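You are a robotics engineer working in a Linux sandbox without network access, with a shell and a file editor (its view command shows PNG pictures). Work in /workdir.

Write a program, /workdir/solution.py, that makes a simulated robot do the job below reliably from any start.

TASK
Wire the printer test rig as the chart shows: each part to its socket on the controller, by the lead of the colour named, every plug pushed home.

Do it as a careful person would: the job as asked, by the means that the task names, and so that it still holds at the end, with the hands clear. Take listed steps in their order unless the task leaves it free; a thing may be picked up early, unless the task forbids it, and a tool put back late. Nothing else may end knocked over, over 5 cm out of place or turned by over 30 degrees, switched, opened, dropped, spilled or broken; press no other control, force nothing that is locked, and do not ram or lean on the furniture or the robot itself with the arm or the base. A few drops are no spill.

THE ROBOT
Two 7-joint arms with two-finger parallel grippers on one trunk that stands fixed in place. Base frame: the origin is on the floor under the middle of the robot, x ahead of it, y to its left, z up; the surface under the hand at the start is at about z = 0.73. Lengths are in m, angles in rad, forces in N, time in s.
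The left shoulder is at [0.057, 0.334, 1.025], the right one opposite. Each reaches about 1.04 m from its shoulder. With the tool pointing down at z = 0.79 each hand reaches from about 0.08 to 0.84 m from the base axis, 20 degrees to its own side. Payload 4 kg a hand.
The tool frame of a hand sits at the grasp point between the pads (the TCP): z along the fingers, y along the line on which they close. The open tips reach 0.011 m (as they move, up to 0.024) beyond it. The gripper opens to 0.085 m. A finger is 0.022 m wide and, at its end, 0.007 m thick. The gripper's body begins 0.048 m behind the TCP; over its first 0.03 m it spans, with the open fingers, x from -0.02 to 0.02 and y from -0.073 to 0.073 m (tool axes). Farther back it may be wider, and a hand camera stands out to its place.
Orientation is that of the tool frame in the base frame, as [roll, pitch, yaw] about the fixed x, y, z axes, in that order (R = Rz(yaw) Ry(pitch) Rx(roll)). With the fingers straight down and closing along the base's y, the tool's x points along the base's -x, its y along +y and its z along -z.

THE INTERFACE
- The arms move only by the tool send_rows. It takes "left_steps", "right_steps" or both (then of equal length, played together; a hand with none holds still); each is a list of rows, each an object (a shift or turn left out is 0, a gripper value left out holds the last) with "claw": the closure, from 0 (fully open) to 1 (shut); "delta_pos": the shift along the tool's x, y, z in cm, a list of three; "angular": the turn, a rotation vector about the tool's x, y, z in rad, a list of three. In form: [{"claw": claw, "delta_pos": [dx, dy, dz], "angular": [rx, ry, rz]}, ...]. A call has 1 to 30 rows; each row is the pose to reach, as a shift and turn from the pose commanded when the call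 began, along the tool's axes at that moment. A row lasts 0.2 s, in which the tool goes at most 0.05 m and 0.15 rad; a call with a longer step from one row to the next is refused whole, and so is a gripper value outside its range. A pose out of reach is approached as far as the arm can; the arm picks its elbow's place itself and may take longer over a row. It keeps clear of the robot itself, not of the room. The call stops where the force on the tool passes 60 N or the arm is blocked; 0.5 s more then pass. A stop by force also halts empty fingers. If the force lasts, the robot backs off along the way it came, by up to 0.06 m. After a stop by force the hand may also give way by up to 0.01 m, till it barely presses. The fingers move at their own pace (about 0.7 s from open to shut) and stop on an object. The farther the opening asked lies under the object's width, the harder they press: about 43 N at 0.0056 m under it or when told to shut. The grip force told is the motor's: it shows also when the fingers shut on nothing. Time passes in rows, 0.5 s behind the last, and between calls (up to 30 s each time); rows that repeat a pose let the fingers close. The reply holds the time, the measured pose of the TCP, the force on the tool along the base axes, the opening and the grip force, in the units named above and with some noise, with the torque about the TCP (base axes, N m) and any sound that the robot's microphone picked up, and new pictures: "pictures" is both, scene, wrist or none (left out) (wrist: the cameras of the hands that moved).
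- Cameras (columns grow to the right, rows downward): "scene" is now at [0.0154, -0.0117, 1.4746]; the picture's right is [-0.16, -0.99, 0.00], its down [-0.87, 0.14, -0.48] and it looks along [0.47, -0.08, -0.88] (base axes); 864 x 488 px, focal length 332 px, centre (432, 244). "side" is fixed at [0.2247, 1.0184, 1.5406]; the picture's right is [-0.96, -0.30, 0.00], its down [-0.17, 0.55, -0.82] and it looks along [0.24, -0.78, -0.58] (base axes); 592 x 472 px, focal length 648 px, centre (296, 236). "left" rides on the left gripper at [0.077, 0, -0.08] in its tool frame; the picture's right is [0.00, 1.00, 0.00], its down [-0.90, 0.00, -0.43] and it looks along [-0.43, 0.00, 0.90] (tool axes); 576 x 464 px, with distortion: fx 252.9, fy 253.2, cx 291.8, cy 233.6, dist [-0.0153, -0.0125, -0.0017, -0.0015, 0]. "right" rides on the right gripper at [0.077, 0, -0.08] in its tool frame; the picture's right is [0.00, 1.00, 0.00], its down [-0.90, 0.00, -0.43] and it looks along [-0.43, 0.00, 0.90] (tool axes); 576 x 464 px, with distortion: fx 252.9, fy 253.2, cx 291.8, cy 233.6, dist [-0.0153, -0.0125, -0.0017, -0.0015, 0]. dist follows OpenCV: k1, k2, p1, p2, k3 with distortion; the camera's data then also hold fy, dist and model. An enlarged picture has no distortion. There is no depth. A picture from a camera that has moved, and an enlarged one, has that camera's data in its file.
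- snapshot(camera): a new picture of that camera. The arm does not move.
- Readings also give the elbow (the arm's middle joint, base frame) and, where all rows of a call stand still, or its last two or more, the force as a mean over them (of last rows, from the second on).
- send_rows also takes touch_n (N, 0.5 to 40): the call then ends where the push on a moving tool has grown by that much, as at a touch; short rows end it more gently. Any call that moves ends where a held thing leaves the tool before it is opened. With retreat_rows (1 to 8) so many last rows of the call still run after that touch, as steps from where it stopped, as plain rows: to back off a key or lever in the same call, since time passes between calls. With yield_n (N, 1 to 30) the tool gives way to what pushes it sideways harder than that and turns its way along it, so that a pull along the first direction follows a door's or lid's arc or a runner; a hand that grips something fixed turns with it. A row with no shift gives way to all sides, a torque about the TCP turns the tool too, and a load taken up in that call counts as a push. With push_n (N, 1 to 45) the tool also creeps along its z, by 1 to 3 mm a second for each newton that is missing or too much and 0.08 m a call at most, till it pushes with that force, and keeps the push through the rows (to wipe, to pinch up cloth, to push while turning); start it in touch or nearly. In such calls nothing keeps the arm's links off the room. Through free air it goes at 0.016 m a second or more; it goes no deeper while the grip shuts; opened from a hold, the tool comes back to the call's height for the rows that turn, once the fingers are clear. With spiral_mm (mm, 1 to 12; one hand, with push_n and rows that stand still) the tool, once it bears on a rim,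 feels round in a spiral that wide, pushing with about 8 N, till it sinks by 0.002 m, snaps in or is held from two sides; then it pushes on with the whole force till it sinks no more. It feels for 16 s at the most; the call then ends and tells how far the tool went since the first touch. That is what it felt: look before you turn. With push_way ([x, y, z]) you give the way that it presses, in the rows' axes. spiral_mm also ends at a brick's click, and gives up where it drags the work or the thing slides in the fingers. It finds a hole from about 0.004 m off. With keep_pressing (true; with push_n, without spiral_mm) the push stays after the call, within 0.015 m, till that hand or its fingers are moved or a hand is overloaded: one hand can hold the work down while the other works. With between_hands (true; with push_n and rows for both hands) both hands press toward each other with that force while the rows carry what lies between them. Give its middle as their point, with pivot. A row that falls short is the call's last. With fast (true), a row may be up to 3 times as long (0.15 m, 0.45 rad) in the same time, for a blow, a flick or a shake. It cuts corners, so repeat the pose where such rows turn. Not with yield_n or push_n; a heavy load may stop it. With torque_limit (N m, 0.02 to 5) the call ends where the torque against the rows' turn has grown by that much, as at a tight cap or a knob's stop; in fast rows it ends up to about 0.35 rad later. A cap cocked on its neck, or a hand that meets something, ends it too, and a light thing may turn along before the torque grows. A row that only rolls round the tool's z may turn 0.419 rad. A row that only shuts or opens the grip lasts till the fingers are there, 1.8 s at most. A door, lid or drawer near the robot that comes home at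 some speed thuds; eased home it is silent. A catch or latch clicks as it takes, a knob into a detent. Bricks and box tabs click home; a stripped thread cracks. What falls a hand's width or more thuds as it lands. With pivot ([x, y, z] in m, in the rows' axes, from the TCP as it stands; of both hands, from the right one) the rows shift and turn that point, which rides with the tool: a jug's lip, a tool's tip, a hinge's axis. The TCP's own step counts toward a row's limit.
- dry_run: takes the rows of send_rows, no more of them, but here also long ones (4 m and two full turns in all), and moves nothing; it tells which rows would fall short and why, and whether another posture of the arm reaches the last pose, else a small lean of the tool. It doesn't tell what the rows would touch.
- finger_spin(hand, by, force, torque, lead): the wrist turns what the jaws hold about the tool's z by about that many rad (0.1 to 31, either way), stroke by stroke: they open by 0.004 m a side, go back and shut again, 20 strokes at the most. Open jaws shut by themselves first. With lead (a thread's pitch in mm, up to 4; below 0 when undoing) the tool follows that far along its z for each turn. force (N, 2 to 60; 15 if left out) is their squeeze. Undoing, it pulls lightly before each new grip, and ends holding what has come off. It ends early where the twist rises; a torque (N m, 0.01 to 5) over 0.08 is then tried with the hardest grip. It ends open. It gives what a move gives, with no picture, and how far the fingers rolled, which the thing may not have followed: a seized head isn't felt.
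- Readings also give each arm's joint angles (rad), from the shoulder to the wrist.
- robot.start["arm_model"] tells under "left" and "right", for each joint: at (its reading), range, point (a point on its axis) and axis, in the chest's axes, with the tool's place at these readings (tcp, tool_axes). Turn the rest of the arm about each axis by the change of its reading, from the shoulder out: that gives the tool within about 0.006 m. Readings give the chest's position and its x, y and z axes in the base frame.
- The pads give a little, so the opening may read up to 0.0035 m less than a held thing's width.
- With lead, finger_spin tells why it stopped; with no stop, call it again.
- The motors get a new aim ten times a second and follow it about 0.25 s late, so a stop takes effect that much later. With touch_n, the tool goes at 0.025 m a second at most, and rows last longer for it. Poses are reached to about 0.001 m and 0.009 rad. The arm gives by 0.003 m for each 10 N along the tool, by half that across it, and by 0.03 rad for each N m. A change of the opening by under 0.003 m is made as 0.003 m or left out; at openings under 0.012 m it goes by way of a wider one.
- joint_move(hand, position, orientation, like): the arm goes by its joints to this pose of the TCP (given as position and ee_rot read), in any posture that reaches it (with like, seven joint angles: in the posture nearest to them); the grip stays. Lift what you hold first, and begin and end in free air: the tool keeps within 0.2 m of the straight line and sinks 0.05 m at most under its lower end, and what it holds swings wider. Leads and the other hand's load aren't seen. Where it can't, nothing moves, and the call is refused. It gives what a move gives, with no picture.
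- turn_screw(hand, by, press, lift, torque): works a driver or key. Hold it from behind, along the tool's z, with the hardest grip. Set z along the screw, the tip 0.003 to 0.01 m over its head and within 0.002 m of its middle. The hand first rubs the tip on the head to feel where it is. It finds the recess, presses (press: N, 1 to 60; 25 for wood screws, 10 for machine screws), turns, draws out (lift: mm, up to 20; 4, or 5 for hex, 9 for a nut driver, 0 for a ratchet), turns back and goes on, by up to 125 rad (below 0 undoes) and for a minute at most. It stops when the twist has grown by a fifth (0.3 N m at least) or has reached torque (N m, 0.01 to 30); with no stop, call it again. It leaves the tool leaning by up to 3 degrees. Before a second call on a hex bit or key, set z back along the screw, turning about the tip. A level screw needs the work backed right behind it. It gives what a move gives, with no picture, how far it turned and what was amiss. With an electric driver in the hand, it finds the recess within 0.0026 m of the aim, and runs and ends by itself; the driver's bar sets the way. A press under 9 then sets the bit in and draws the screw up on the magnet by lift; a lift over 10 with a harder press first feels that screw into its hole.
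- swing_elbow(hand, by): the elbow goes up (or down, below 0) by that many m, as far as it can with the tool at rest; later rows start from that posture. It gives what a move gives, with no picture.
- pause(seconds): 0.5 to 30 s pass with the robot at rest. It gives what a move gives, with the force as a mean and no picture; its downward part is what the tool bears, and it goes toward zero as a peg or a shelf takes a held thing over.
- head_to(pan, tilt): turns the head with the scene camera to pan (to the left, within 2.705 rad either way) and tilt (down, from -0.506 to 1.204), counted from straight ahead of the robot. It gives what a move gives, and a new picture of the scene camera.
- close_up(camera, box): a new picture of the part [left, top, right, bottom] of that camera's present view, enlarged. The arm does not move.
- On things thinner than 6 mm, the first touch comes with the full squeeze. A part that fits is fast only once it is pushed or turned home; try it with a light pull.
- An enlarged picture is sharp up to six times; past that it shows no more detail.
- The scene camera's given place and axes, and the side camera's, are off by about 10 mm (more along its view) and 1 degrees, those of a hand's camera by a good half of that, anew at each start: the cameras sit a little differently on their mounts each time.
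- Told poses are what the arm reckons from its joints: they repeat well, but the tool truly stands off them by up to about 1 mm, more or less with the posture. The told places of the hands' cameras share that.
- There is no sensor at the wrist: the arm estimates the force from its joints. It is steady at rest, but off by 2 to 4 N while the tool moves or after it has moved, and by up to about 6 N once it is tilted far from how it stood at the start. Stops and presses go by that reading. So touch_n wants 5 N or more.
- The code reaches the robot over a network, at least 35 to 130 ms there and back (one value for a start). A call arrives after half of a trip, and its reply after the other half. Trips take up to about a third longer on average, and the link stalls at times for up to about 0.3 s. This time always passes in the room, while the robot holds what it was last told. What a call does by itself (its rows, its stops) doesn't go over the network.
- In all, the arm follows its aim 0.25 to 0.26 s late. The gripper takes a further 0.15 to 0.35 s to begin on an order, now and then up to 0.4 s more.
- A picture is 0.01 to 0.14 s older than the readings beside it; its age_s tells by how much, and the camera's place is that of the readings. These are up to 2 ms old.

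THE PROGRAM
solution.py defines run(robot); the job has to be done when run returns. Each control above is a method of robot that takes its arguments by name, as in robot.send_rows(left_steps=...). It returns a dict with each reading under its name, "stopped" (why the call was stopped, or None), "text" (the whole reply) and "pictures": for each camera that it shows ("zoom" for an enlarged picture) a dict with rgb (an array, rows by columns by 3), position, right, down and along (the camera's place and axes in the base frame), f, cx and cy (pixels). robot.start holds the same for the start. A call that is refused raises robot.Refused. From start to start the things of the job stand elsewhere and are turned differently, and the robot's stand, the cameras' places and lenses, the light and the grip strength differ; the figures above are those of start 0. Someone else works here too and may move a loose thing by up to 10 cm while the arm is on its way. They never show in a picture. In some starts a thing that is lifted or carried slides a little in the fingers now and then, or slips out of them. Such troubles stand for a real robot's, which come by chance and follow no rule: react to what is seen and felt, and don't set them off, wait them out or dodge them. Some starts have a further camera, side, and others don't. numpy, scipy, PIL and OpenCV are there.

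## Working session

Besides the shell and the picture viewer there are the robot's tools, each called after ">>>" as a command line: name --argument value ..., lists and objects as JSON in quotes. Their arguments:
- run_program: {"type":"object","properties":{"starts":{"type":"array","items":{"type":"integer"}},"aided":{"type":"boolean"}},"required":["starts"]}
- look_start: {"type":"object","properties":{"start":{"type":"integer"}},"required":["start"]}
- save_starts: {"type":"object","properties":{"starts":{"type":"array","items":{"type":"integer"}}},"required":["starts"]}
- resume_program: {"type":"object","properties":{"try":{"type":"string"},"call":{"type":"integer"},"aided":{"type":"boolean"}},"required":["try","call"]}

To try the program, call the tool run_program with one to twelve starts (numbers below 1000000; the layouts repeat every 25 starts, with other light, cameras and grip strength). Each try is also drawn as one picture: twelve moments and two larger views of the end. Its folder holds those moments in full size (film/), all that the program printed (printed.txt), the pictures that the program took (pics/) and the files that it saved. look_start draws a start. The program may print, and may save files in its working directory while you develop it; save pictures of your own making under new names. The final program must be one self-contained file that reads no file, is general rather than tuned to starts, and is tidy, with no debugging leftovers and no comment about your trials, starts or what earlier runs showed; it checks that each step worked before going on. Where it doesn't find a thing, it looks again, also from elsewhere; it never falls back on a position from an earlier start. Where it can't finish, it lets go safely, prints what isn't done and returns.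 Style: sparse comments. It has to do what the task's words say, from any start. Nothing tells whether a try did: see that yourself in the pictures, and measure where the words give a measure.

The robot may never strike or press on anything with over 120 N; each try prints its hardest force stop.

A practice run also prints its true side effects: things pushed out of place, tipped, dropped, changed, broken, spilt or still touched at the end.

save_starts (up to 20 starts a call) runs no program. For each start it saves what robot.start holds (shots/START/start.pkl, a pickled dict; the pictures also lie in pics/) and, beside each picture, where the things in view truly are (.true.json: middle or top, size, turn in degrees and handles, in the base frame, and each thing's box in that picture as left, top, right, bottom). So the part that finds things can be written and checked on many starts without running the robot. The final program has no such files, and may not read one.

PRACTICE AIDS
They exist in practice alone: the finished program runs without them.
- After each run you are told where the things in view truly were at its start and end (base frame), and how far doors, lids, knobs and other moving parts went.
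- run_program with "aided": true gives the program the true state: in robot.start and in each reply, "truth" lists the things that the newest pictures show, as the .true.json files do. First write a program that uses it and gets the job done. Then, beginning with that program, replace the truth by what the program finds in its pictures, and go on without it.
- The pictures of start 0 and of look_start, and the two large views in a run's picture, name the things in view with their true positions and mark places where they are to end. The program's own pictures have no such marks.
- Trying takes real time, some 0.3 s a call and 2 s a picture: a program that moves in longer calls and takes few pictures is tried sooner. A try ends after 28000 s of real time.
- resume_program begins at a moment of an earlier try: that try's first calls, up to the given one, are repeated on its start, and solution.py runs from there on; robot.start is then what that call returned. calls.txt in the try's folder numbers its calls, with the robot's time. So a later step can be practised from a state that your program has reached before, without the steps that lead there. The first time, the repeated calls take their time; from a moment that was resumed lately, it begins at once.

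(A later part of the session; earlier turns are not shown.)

View /workdir/tmp/a.png

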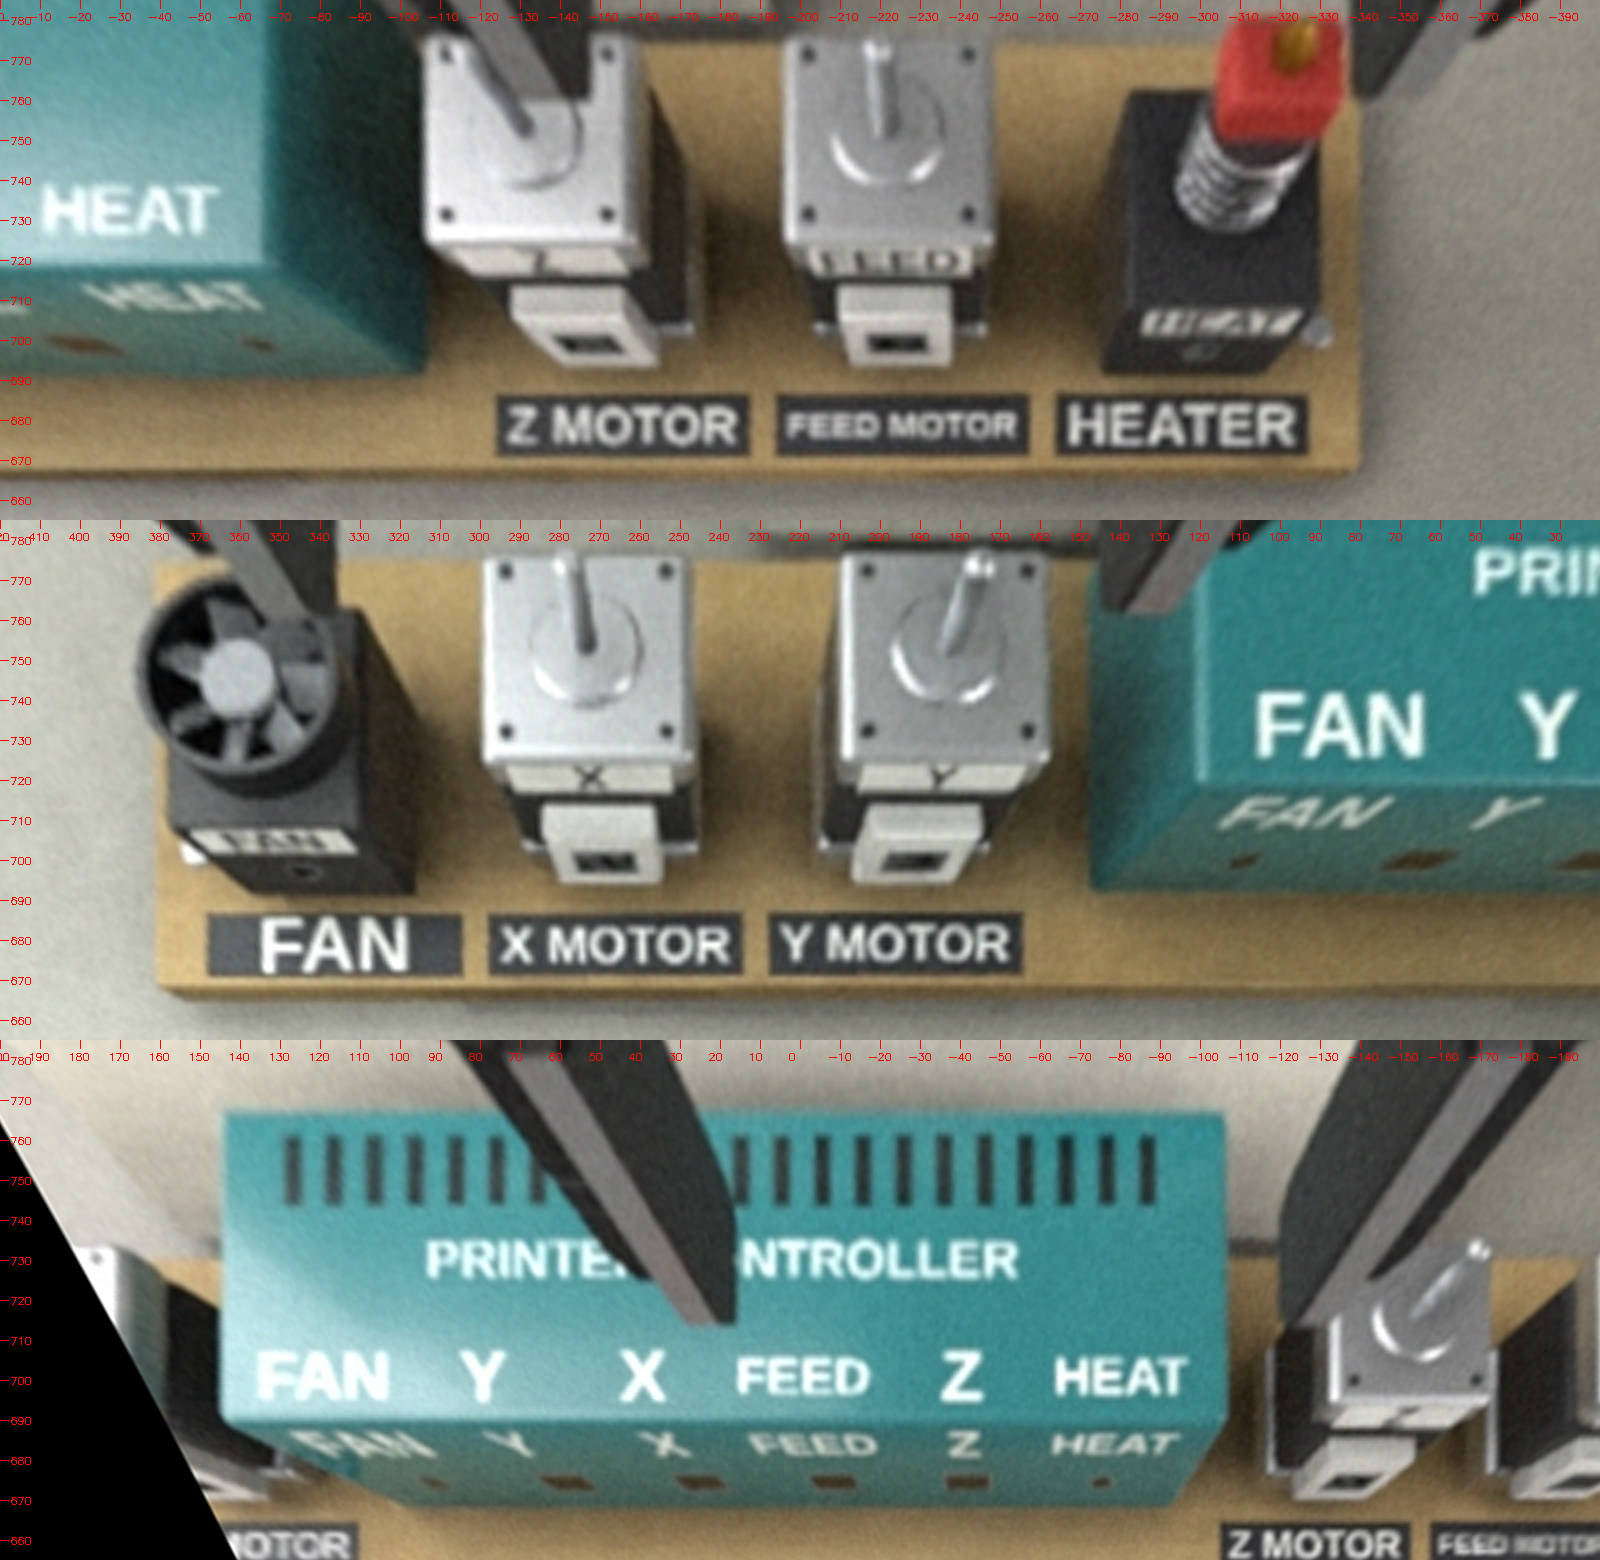

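View /workdir/tmp/b.png

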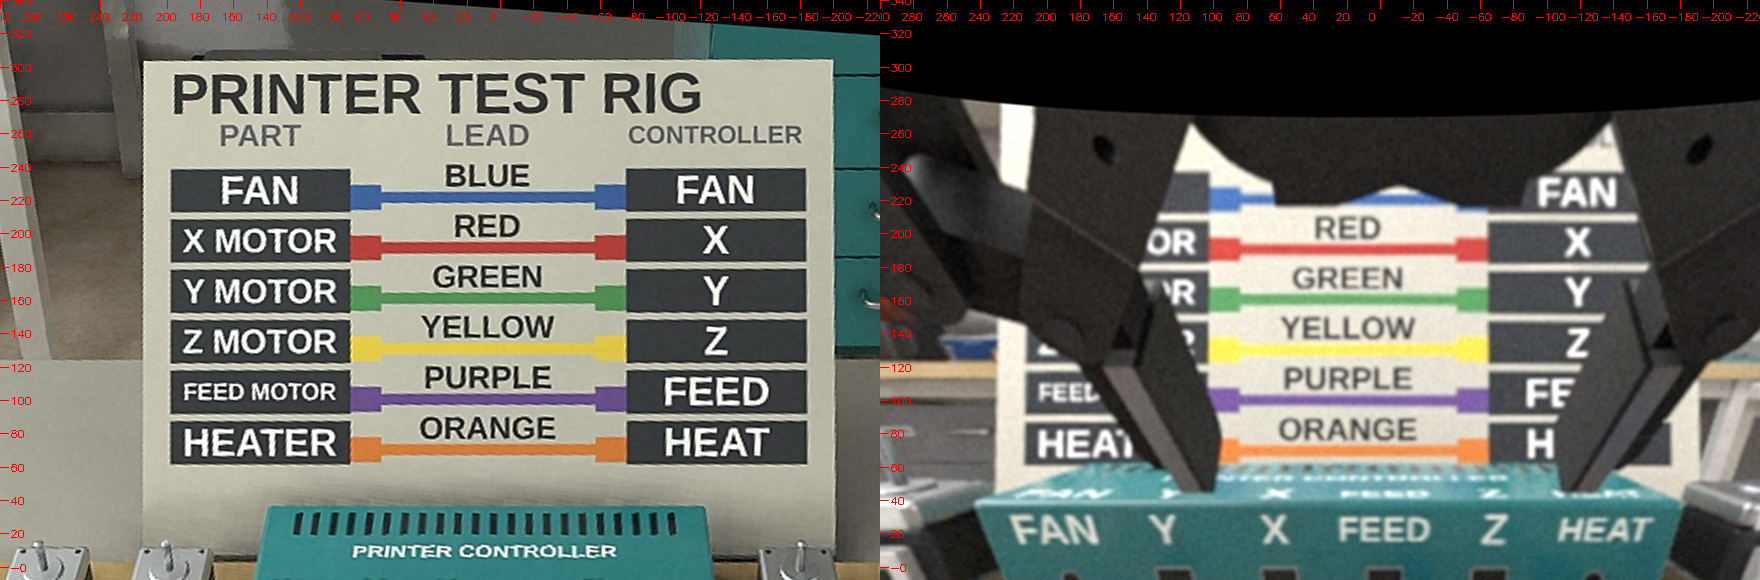

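```bash
cd /workdir; ls; ls tmp runs shots; cat tmp/base.py; cat tmp/lg.py; cat tmp/rect.py; cat tmp/sheet.py
```

```text
pics
runs
shots
solution.py
start0
tmp
runs:
002_start0
003_start0
004_start0
005_start0
006_start9

shots:
0
1
10
11
2
3
4
5
6
7
8
9

tmp:
a.png
b.png
base.py
c.png
col.py
geo.py
he0.npy
lg.py
m0.png
m1.png
mont.py
rect.py
rect2.py
rect3.py
rect4.py
sfm.py
sheet.py
import pickle, numpy as np, cv2
from scipy.spatial.transform import Rotation as Rot

def down_pose(heading, lean=0.0):
    """heading: direction in which the hand camera looks (base yaw); lean>0 tips the fingers forward"""
    f = np.array([np.cos(heading), np.sin(heading), 0.0])
    z = np.array([0, 0, -1.0]) * np.cos(lean) + f * np.sin(lean)
    x = -f * np.cos(lean) + np.array([0, 0, -1.0]) * np.sin(lean)
    return np.column_stack([x, np.cross(z, x), z])

class Arm:
    def __init__(s, robot, side):
        s.r, s.side = robot, side
        s.read(robot.start); s.p, s.R = s.mp.copy(), s.mR.copy()
    def read(s, d):
        s.d = d
        s.mp = np.array(d[s.side + '_position']); s.mR = Rot.from_euler('xyz', d[s.side + '_ee_rot']).as_matrix()
        s.F = np.array(d[s.side + '_ft_force']); s.q = np.array(d[s.side + '_joint angles'])
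    def rows(s, p, R, step=0.04, astep=0.12, claw=None):
        dp = s.R.T @ (p - s.p); rv = Rot.from_matrix(s.R.T @ R).as_rotvec()
        n = int(max(1, np.ceil(np.linalg.norm(dp) / step), np.ceil(np.linalg.norm(rv) / astep)))
        out = []
        for i in range(1, n + 1):
            r = {'delta_pos': (dp * 100 * i / n).tolist(), 'angular': (rv * i / n).tolist()}
            if claw is not None: r['claw'] = claw
            out.append(r)
        return out
    def go(s, p, R=None, step=0.04, claw=None, hold=0, sync=True, **kw):
        p = np.array(p, float); R = s.R if R is None else R
        while True:
            rows = s.rows(p, R, step, claw=claw)
            if len(rows) + hold <= 30: break
            r = rows[24]
            d = s.r.send_rows(**{s.side + '_steps': rows[:25]})
            s.p = s.p + s.R @ np.array(r['delta_pos']) / 100; s.R = s.R @ Rot.from_rotvec(r['angular']).as_matrix()
        d = s.r.send_rows(**{s.side + '_steps': rows + [rows[-1]] * hold}, **kw)
        s.read(d); s.p, s.R = p, R
        e = np.linalg.norm(s.mp - p); a = Rot.from_matrix(s.mR.T @ R).magnitude()
        print(f"[{d['time_s']:.1f}] {s.side} go {p.round(4)} err {((s.mp-p)*1000).round(1)} {a:.3f} F {s.F} open {d[s.side+'_opening']} ")
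        if d['stopped'] or (sync and not kw.get('push_n')): s.p, s.R = s.mp.copy(), s.mR.copy()
        if extra(d): print('   ', extra(d))
        return d
LOG = []
def keep(d, tag):
    LOG.append((tag, {k: v for k, v in d.items() if k != 'arm_model'}))
    pickle.dump(LOG, open('log.pkl', 'wb'))
    return d
def proj(c, P):
    d = np.array(P) - c['position']
    return c['cx'] + c['f'] * (d @ c['right']) / (d @ c['along']), c['cy'] + c['f'] * (d @ c['down']) / (d @ c['along'])
def cam_of(A):
    R = A.R
    return dict(position=A.p + R @ [0.077, 0, -0.08], right=R @ [0, 1, 0], down=R @ [-0.9026, 0, -0.4304], along=R @ [-0.4304, 0, 0.9026], f=252.9, cx=291.8, cy=233.6)
def zoom(robot, A, P, k, tag):
    u, v = proj(cam_of(A), P); w, h = 288 / k, 232 / k
    u = min(max(u, w), 576 - w); v = min(max(v, h), 464 - h)
    return keep(robot.close_up(camera=A.side, box=[int(u - w), int(v - h), int(u + w), int(v + h)]), tag)
def claw(A, c, n=3, **kw):
    d = A.r.send_rows(**{A.side + '_steps': [{'claw': c}] * n}, **kw); A.read(d)
    print('claw', c, d[A.side + '_opening'], d[A.side + '_grasp_force'], A.F, A.mp); return d
def extra(d):
    return [l for l in d['text'].split('\n') if not l.startswith(('left_', 'right_', 'chest', 'head', 'time_s', 'left joints', 'right joints'))]
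def plugs(d, col):
    return [t for t in d.get('truth', []) if t['name'] == col + ' lead plug']
import pickle,sys,cv2,numpy as np
def load(run):
    import glob
    return pickle.load(open(glob.glob(f'/workdir/runs/{run:03d}_*/log.pkl')[0],'rb'))
def sheet(ims,out,ncol=3,w=576,names=None):
    o=[]
    for k,im in enumerate(ims):
        h=int(im.shape[0]*w/im.shape[1]); im=cv2.resize(np.ascontiguousarray(im[...,::-1]),(w,h),interpolation=cv2.INTER_AREA if w<im.shape[1] else cv2.INTER_CUBIC)
        if names: cv2.putText(im,str(names[k]),(4,14),0,0.5,(0,0,255),1)
        o.append(im)
    H=max(i.shape[0] for i in o)
    o=[np.pad(i,((0,H-i.shape[0]),(0,0),(0,0))) for i in o]
    while len(o)%ncol: o.append(np.zeros_like(o[0]))
    cv2.imwrite(out,np.vstack([np.hstack(o[i:i+ncol]) for i in range(0,len(o),ncol)]))
def pic(d): return list(d['pictures'].values())[0]
if __name__=='__main__':
    L=load(int(sys.argv[1]))
    if len(sys.argv)==2: print([(i,t) for i,(t,d) in enumerate(L)])
    else:
        idx=[int(a) for a in sys.argv[4:]]
        sheet([pic(L[i][1])['rgb'] for i in idx],'/workdir/tmp/a.png',int(sys.argv[2]),int(sys.argv[3]),[f'{i} {L[i][0]}' for i in idx])
import sys; sys.path.insert(0,'/workdir/tmp')
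from lg import *
from scipy.spatial.transform import Rotation as Rot
he=np.load('/workdir/tmp/he0.npy')
def fix(c,x):
    R=np.column_stack([c['right'],c['down'],c['along']]); u,_,vt=np.linalg.svd(R); R=u@vt
    return R@Rot.from_rotvec(x[:3]).as_matrix(), np.array(c['position'])+R@x[3:6]
def project(c,x,P):
    R,T=fix(c,x); q=(P.reshape(-1,3)-T)@R
    a,b=q[:,0]/q[:,2],q[:,1]/q[:,2]
    k1,k2,p1,p2,k3=c.get('dist',np.zeros(5)); r2=a*a+b*b; f=1+k1*r2+k2*r2*r2
    a,b=a*f+2*p1*a*b+p2*(r2+2*a*a), b*f+p1*(r2+2*b*b)+2*p2*a*b
    uv=np.c_[c['cx']+c['f']*a-0.5,c['cy']+c.get('fy',c['f'])*b-0.5]; uv[(q[:,2]<0)|(r2>3)]=-10
    return uv.reshape(P.shape[:-1]+(2,))
def warp(c,x,o,eu,ev,w,h):
    P=o+np.arange(w)[None,:,None]*eu+np.arange(h)[:,None,None]*ev
    uv=project(c,x,P).astype(np.float32)
    return cv2.remap(c['rgb'],uv[...,0],uv[...,1],cv2.INTER_CUBIC)
if __name__=='__main__':
    L=load(3)
    # find face plane by NCC between views
    def ncc(a,b):
        a=cv2.cvtColor(a,cv2.COLOR_RGB2GRAY).astype(float);b=cv2.cvtColor(b,cv2.COLOR_RGB2GRAY).astype(float)
        return np.corrcoef(a.ravel(),b.ravel())[0,1]
    s=0.0002
    def sweep(name,i,j,h,f,rng):
        r=[(ncc(*[warp(pic(L[k][1]),he[h],*f(t)) for k in (i,j)]),t) for t in rng]; print(name,max(r))
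    sweep('ctl R',11,13,0,lambda t:(np.array([t,0.06,0.785]),np.array([0,-s,0]),np.array([0,0,-s]),400,170),np.arange(.66,.71,.0002))
    sweep('ctl R2',8,13,0,lambda t:(np.array([t,-0.02,0.785]),np.array([0,-s,0]),np.array([0,0,-s]),400,170),np.arange(.66,.71,.0002))
    sweep('ctl L',44,46,1,lambda t:(np.array([t,0.02,0.785]),np.array([0,-s,0]),np.array([0,0,-s]),400,170),np.arange(.66,.71,.0002))
    sweep('board R',4,6,0,lambda t:(np.array([.685,-0.14,t]),np.array([0,-s,0]),np.array([-s,0,0]),500,90),np.arange(.73,.76,.0002))
    sweep('board R',1,21,0,lambda t:(np.array([.685,-0.2,t]),np.array([0,-s,0]),np.array([-s,0,0]),500,90),np.arange(.73,.76,.0002))
    sweep('board L',36,50,1,lambda t:(np.array([.685,0.33,t]),np.array([0,-s,0]),np.array([-s,0,0]),500,90),np.arange(.73,.76,.0002))
    sweep('motor R',4,6,0,lambda t:(np.array([t,-0.16,0.772]),np.array([0,-s,0]),np.array([0,0,-s]),100,100),np.arange(.66,.71,.0002))
    sweep('heat R',1,21,0,lambda t:(np.array([t,-0.28,0.782]),np.array([0,-s,0]),np.array([0,0,-s]),160,150),np.arange(.66,.71,.0002))
    sweep('ctl top',19,13,0,lambda t:(np.array([.73,0.0,t]),np.array([0,-s,0]),np.array([-s,0,0]),500,90),np.arange(.77,.81,.0002))
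import sys,cv2,numpy as np
out=sys.argv[1]; ncol=int(sys.argv[2]); w=int(sys.argv[3])
ims=[]
for f in sys.argv[4:]:
    im=cv2.imread(f); h=int(im.shape[0]*w/im.shape[1]); im=cv2.resize(im,(w,h),interpolation=cv2.INTER_AREA if w<im.shape[1] else cv2.INTER_CUBIC)
    cv2.putText(im,f.split('/')[-1][:-4],(4,14),0,0.5,(0,0,255),1); ims.append(im)
H=max(i.shape[0] for i in ims)
ims=[np.pad(i,((0,H-i.shape[0]),(0,0),(0,0))) for i in ims]
while len(ims)%ncol: ims.append(np.zeros_like(ims[0]))
cv2.imwrite(out,np.vstack([np.hstack(ims[i:i+ncol]) for i in range(0,len(ims),ncol)]))
```

View /workdir/start0/pics/000_scene.png

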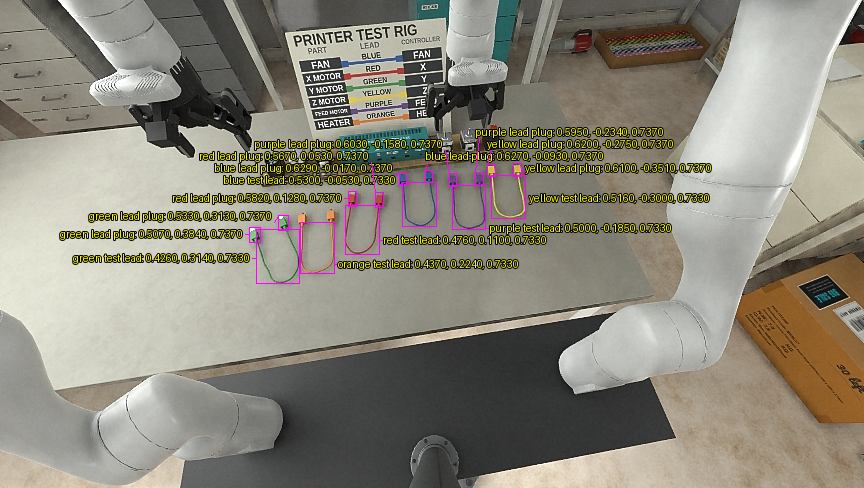

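```bash
cd /workdir; python3 tmp/lg.py 3; python3 tmp/lg.py 4; python3 tmp/lg.py 5; python3 tmp/lg.py 6; cat solution.py | tail -60
```

```text
[(0, 'R'), (1, 'Rz'), (2, 'Rzz'), (3, 'R'), (4, 'Rz'), (5, 'R'), (6, 'Rz'), (7, 'R'), (8, 'Rz'), (9, 'Rzz'), (10, 'R'), (11, 'Rz'), (12, 'R'), (13, 'Rz'), (14, 'Rzz'), (15, 'R'), (16, 'Rz'), (17, 'Rzz'), (18, 'R'), (19, 'Rz'), (20, 'R'), (21, 'Rz'), (22, 'side'), (23, 'pz'), (24, 'pz'), (25, 'side'), (26, 'pz'), (27, 'front'), (28, 'pz'), (29, 'front'), (30, 'claw0'), (31, 'claw0.3'), (32, 'claw0.55'), (33, 'claw0.8'), (34, 'claw1.0'), (35, 'L'), (36, 'Lz'), (37, 'L'), (38, 'Lz'), (39, 'L'), (40, 'Lz'), (41, 'L'), (42, 'Lz'), (43, 'L'), (44, 'Lz'), (45, 'L'), (46, 'Lz'), (47, 'L'), (48, 'Lz'), (49, 'L'), (50, 'Lz')]
[(0, 'pre'), (1, 'prez'), (2, 'shut'), (3, 'shutz'), (4, 'stand'), (5, 'standz'), (6, 'try0,0.003'), (7, 'try0,0.002'), (8, 'try0.002,0'), (9, 'try0.0012,0'), (10, 'try0,0.0012'), (11, 'try0,0'), (12, 'home'), (13, 'left'), (14, 'side')]
[(0, 'home'), (1, 'left'), (2, 'home'), (3, 'stand'), (4, 'home'), (5, 'dangle'), (6, 'dangle'), (7, 'dangle'), (8, 'dangle'), (9, 'lay'), (10, 'lay'), (11, 'lay'), (12, 'lay'), (13, 'lay')]
[(0, 'head'), (1, 'scene'), (2, 'side'), (3, 'L'), (4, 'side'), (5, 'L'), (6, 'side'), (7, 'L'), (8, 'side'), (9, 'L'), (10, 'side'), (11, 'L'), (12, 'side'), (13, 'L'), (14, 'side'), (15, 'L'), (16, 'side'), (17, 'R'), (18, 'side'), (19, 'R'), (20, 'side'), (21, 'R'), (22, 'side'), (23, 'R'), (24, 'side')]
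        return out
    def go(s, p, R=None, step=0.04, claw=None, hold=0, sync=True, **kw):
        p = np.array(p, float); R = s.R if R is None else R
        while True:
            rows = s.rows(p, R, step, claw=claw)
            if len(rows) + hold <= 30: break
            r = rows[24]
            d = s.r.send_rows(**{s.side + '_steps': rows[:25]})
            s.p = s.p + s.R @ np.array(r['delta_pos']) / 100; s.R = s.R @ Rot.from_rotvec(r['angular']).as_matrix()
        d = s.r.send_rows(**{s.side + '_steps': rows + [rows[-1]] * hold}, **kw)
        s.read(d); s.p, s.R = p, R
        e = np.linalg.norm(s.mp - p); a = Rot.from_matrix(s.mR.T @ R).magnitude()
        print(f"[{d['time_s']:.1f}] {s.side} go {p.round(4)} err {((s.mp-p)*1000).round(1)} {a:.3f} F {s.F} open {d[s.side+'_opening']} ")
        if d['stopped'] or (sync and not kw.get('push_n')): s.p, s.R = s.mp.copy(), s.mR.copy()
        if extra(d): print('   ', extra(d))
        return d
LOG = []
def keep(d, tag):
    LOG.append((tag, {k: v for k, v in d.items() if k != 'arm_model'}))
    pickle.dump(LOG, open('log.pkl', 'wb'))
    return d
def proj(c, P):
    d = np.array(P) - c['position']
    return c['cx'] + c['f'] * (d @ c['right']) / (d @ c['along']), c['cy'] + c['f'] * (d @ c['down']) / (d @ c['along'])
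def cam_of(A):
    R = A.R
    return dict(position=A.p + R @ [0.077, 0, -0.08], right=R @ [0, 1, 0], down=R @ [-0.9026, 0, -0.4304], along=R @ [-0.4304, 0, 0.9026], f=252.9, cx=291.8, cy=233.6)
def zoom(robot, A, P, k, tag):
    u, v = proj(cam_of(A), P); w, h = 288 / k, 232 / k
    u = min(max(u, w), 576 - w); v = min(max(v, h), 464 - h)
    return keep(robot.close_up(camera=A.side, box=[int(u - w), int(v - h), int(u + w), int(v + h)]), tag)
def claw(A, c, n=3, **kw):
    d = A.r.send_rows(**{A.side + '_steps': [{'claw': c}] * n}, **kw); A.read(d)
    print('claw', c, d[A.side + '_opening'], d[A.side + '_grasp_force'], A.F, A.mp); return d
def extra(d):
    return [l for l in d['text'].split('\n') if not l.startswith(('left_', 'right_', 'chest', 'head', 'time_s', 'left joints', 'right joints'))]
def plugs(d, col):
    return [t for t in d.get('truth', []) if t['name'] == col + ' lead plug']
def info(A):
    print('    q', A.q, 'elbow', A.d[A.side + '_elbow'])
def run(robot):
    R, L = Arm(robot, 'right'), Arm(robot, 'left')
    L.go([0.42, 0.55, 1.05]); R.go([0.42, -0.55, 1.05])
    keep(robot.head_to(pan=0.0, tilt=0.9), 'head')
    for sg in (1, -1):
        d = robot.dry_run(right_steps=[{'angular': [0, 0, sg * a]} for a in (0.8, 1.6, 2.4, 3.14)]); print(sg, {k: v for k, v in d.items() if k not in ('pictures',)})
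        d = robot.dry_run(left_steps=[{'angular': [0, 0, sg * a]} for a in (0.8, 1.6, 2.4, 3.14)]); print(sg, d['text'])
    R.go(R.p, down_pose(-np.pi / 2)); R.go(R.p, down_pose(np.pi)); info(R)
    L.go(L.p, down_pose(np.pi / 2)); L.go(L.p, down_pose(np.pi)); info(L)
    keep(robot.snapshot(camera='scene'), 'scene'); keep(robot.snapshot(camera='side'), 'side')
    L.go([0.66, 0.45, 1.0]); info(L)
    for p, lean in [((0.68, 0.3, 0.95), 0), ((0.62, 0.3, 0.9), 0.3), ((0.62, 0.15, 0.9), 0.2), ((0.60, 0.15, 0.84), 0.2), ((0.62, 0.05, 0.86), 0.0), ((0.70, 0.1, 0.86), 0), ((0.76, 0.05, 0.86), -0.4)]:
        keep(L.go(p, down_pose(np.pi, lean), pictures='wrist', hold=1), 'L'); info(L)
        keep(robot.snapshot(camera='side'), 'side')
    L.go([0.66, 0.45, 0.95], down_pose(np.pi)); L.go([0.42, 0.55, 1.05])
    R.go([0.66, -0.35, 1.0]); info(R)
    for p, lean in [((0.62, -0.2, 0.9), 0.3), ((0.62, -0.05, 0.9), 0.1), ((0.62, 0.03, 0.86), 0.0), ((0.76, 0.0, 0.86), -0.4)]:
        keep(R.go(p, down_pose(np.pi, lean), pictures='wrist', hold=1), 'R'); info(R)
        keep(robot.snapshot(camera='side'), 'side')
    d = robot.dry_run(right_steps=[{'delta_pos': [10, 0, 0]}, {'delta_pos': [20, 0, 0]}]); print(d['text'])
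```

```bash
cd /workdir; ls shots/1 shots/1/pics; python3 tmp/sheet.py tmp/a.png 3 640 shots/*/pics/000_scene.png
```

```text
shots/1:
pics
start.pkl

shots/1/pics:
000_left.json
000_left.png
000_left.true.json
000_right.json
000_right.png
000_right.true.json
000_scene.json
000_scene.png
000_scene.true.json
000_side.json
000_side.png
000_side.true.json
```

View /workdir/tmp/a.png

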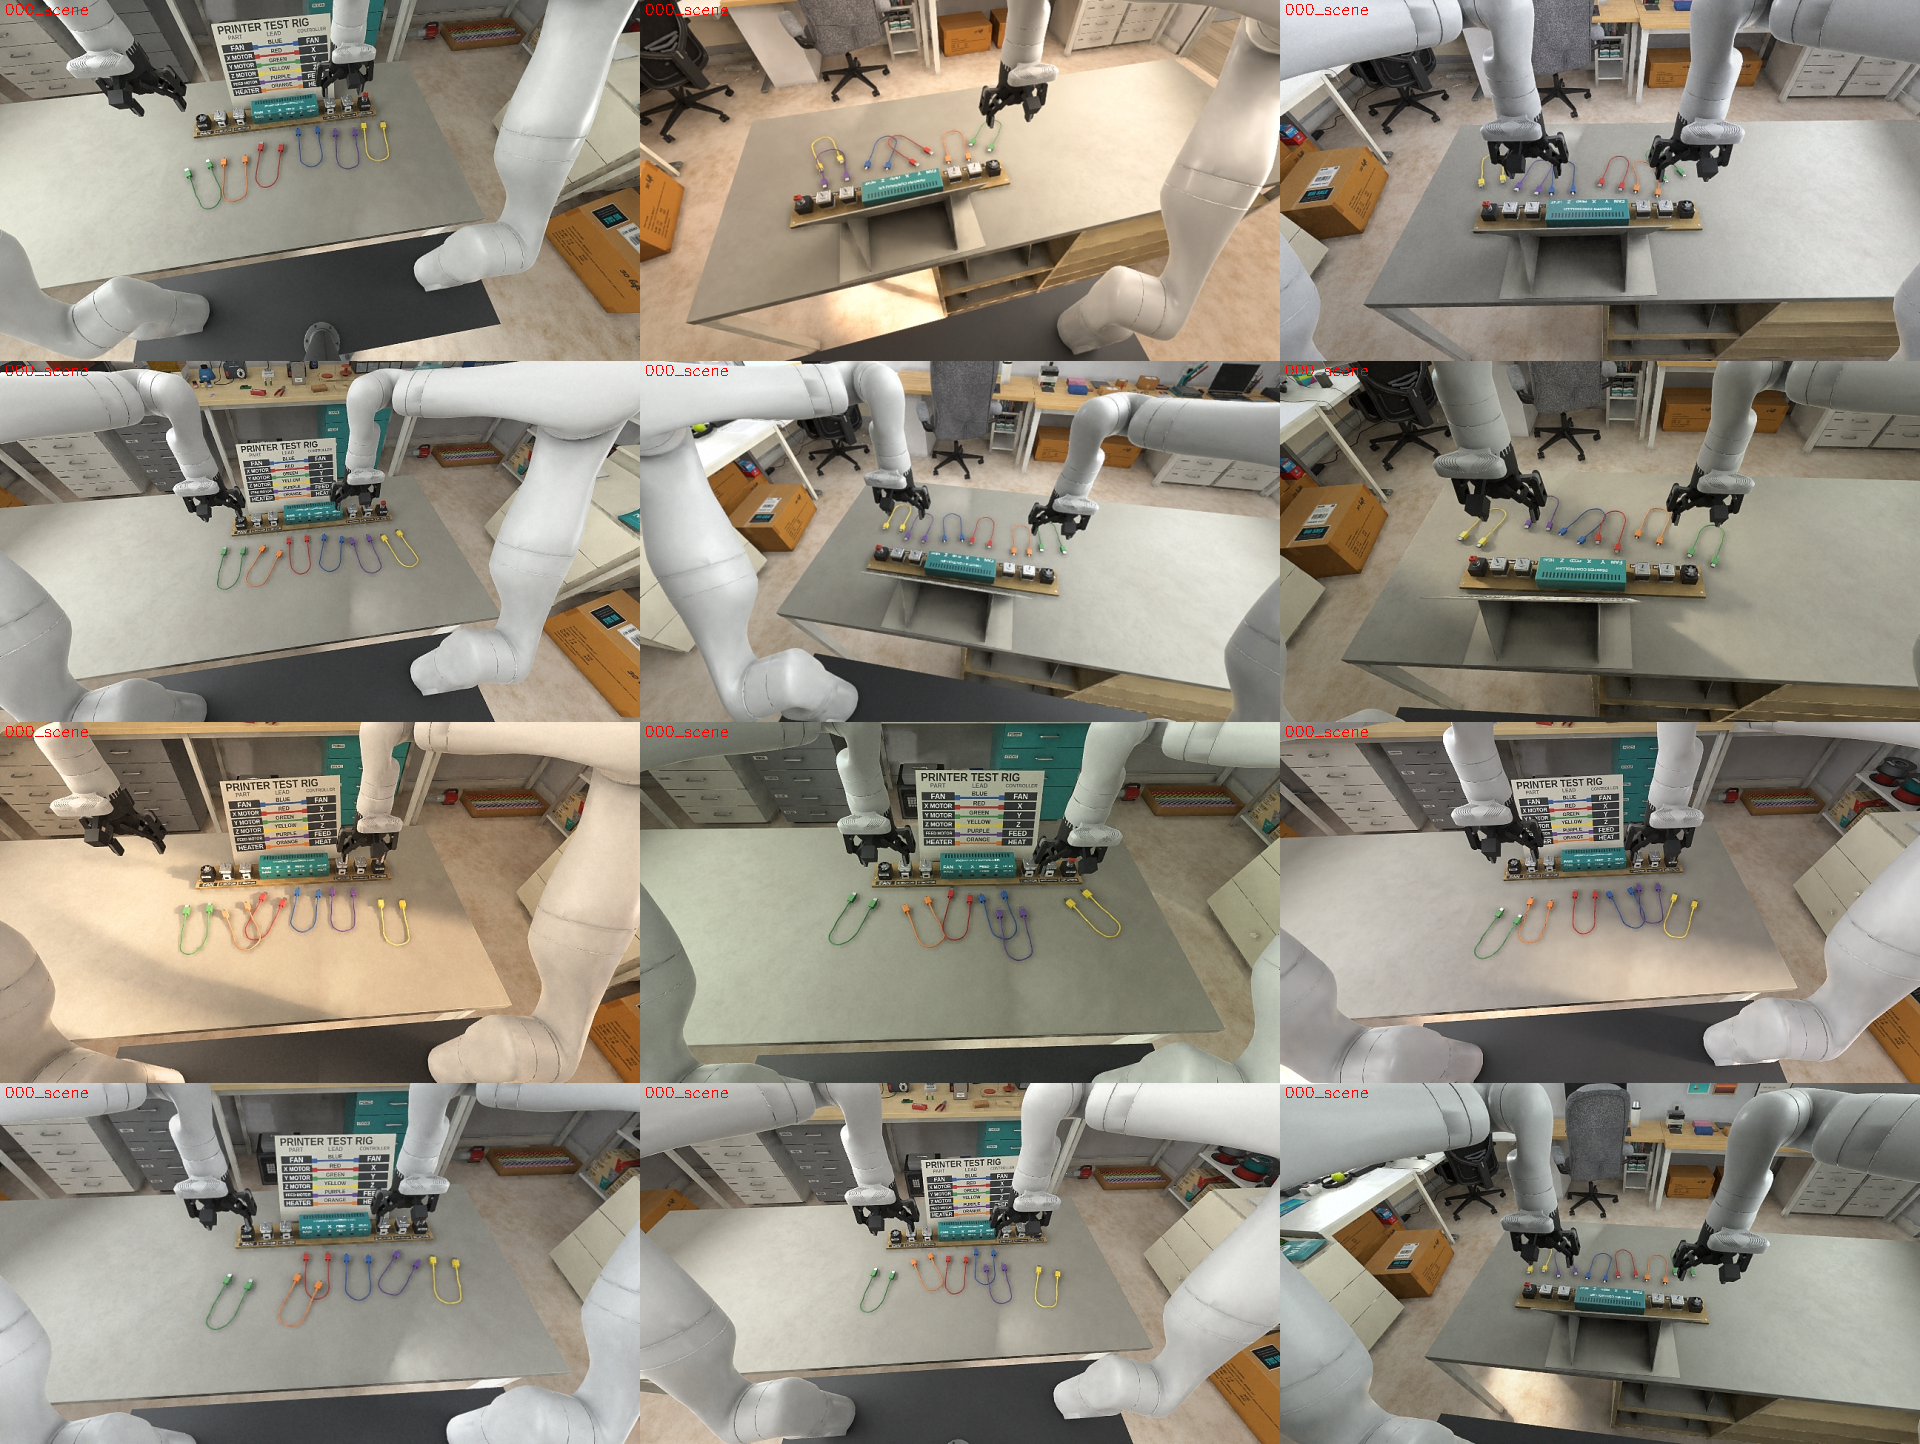

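```bash
cd /workdir; python3 tmp/lg.py 3 3 576 1 4 6 8 11 13 19 36 38 23 24 26; cp tmp/a.png tmp/b.png; python3 tmp/lg.py 4 3 576 0 1 2 3 4 5 11 12 13
```

```text
(no output)
```

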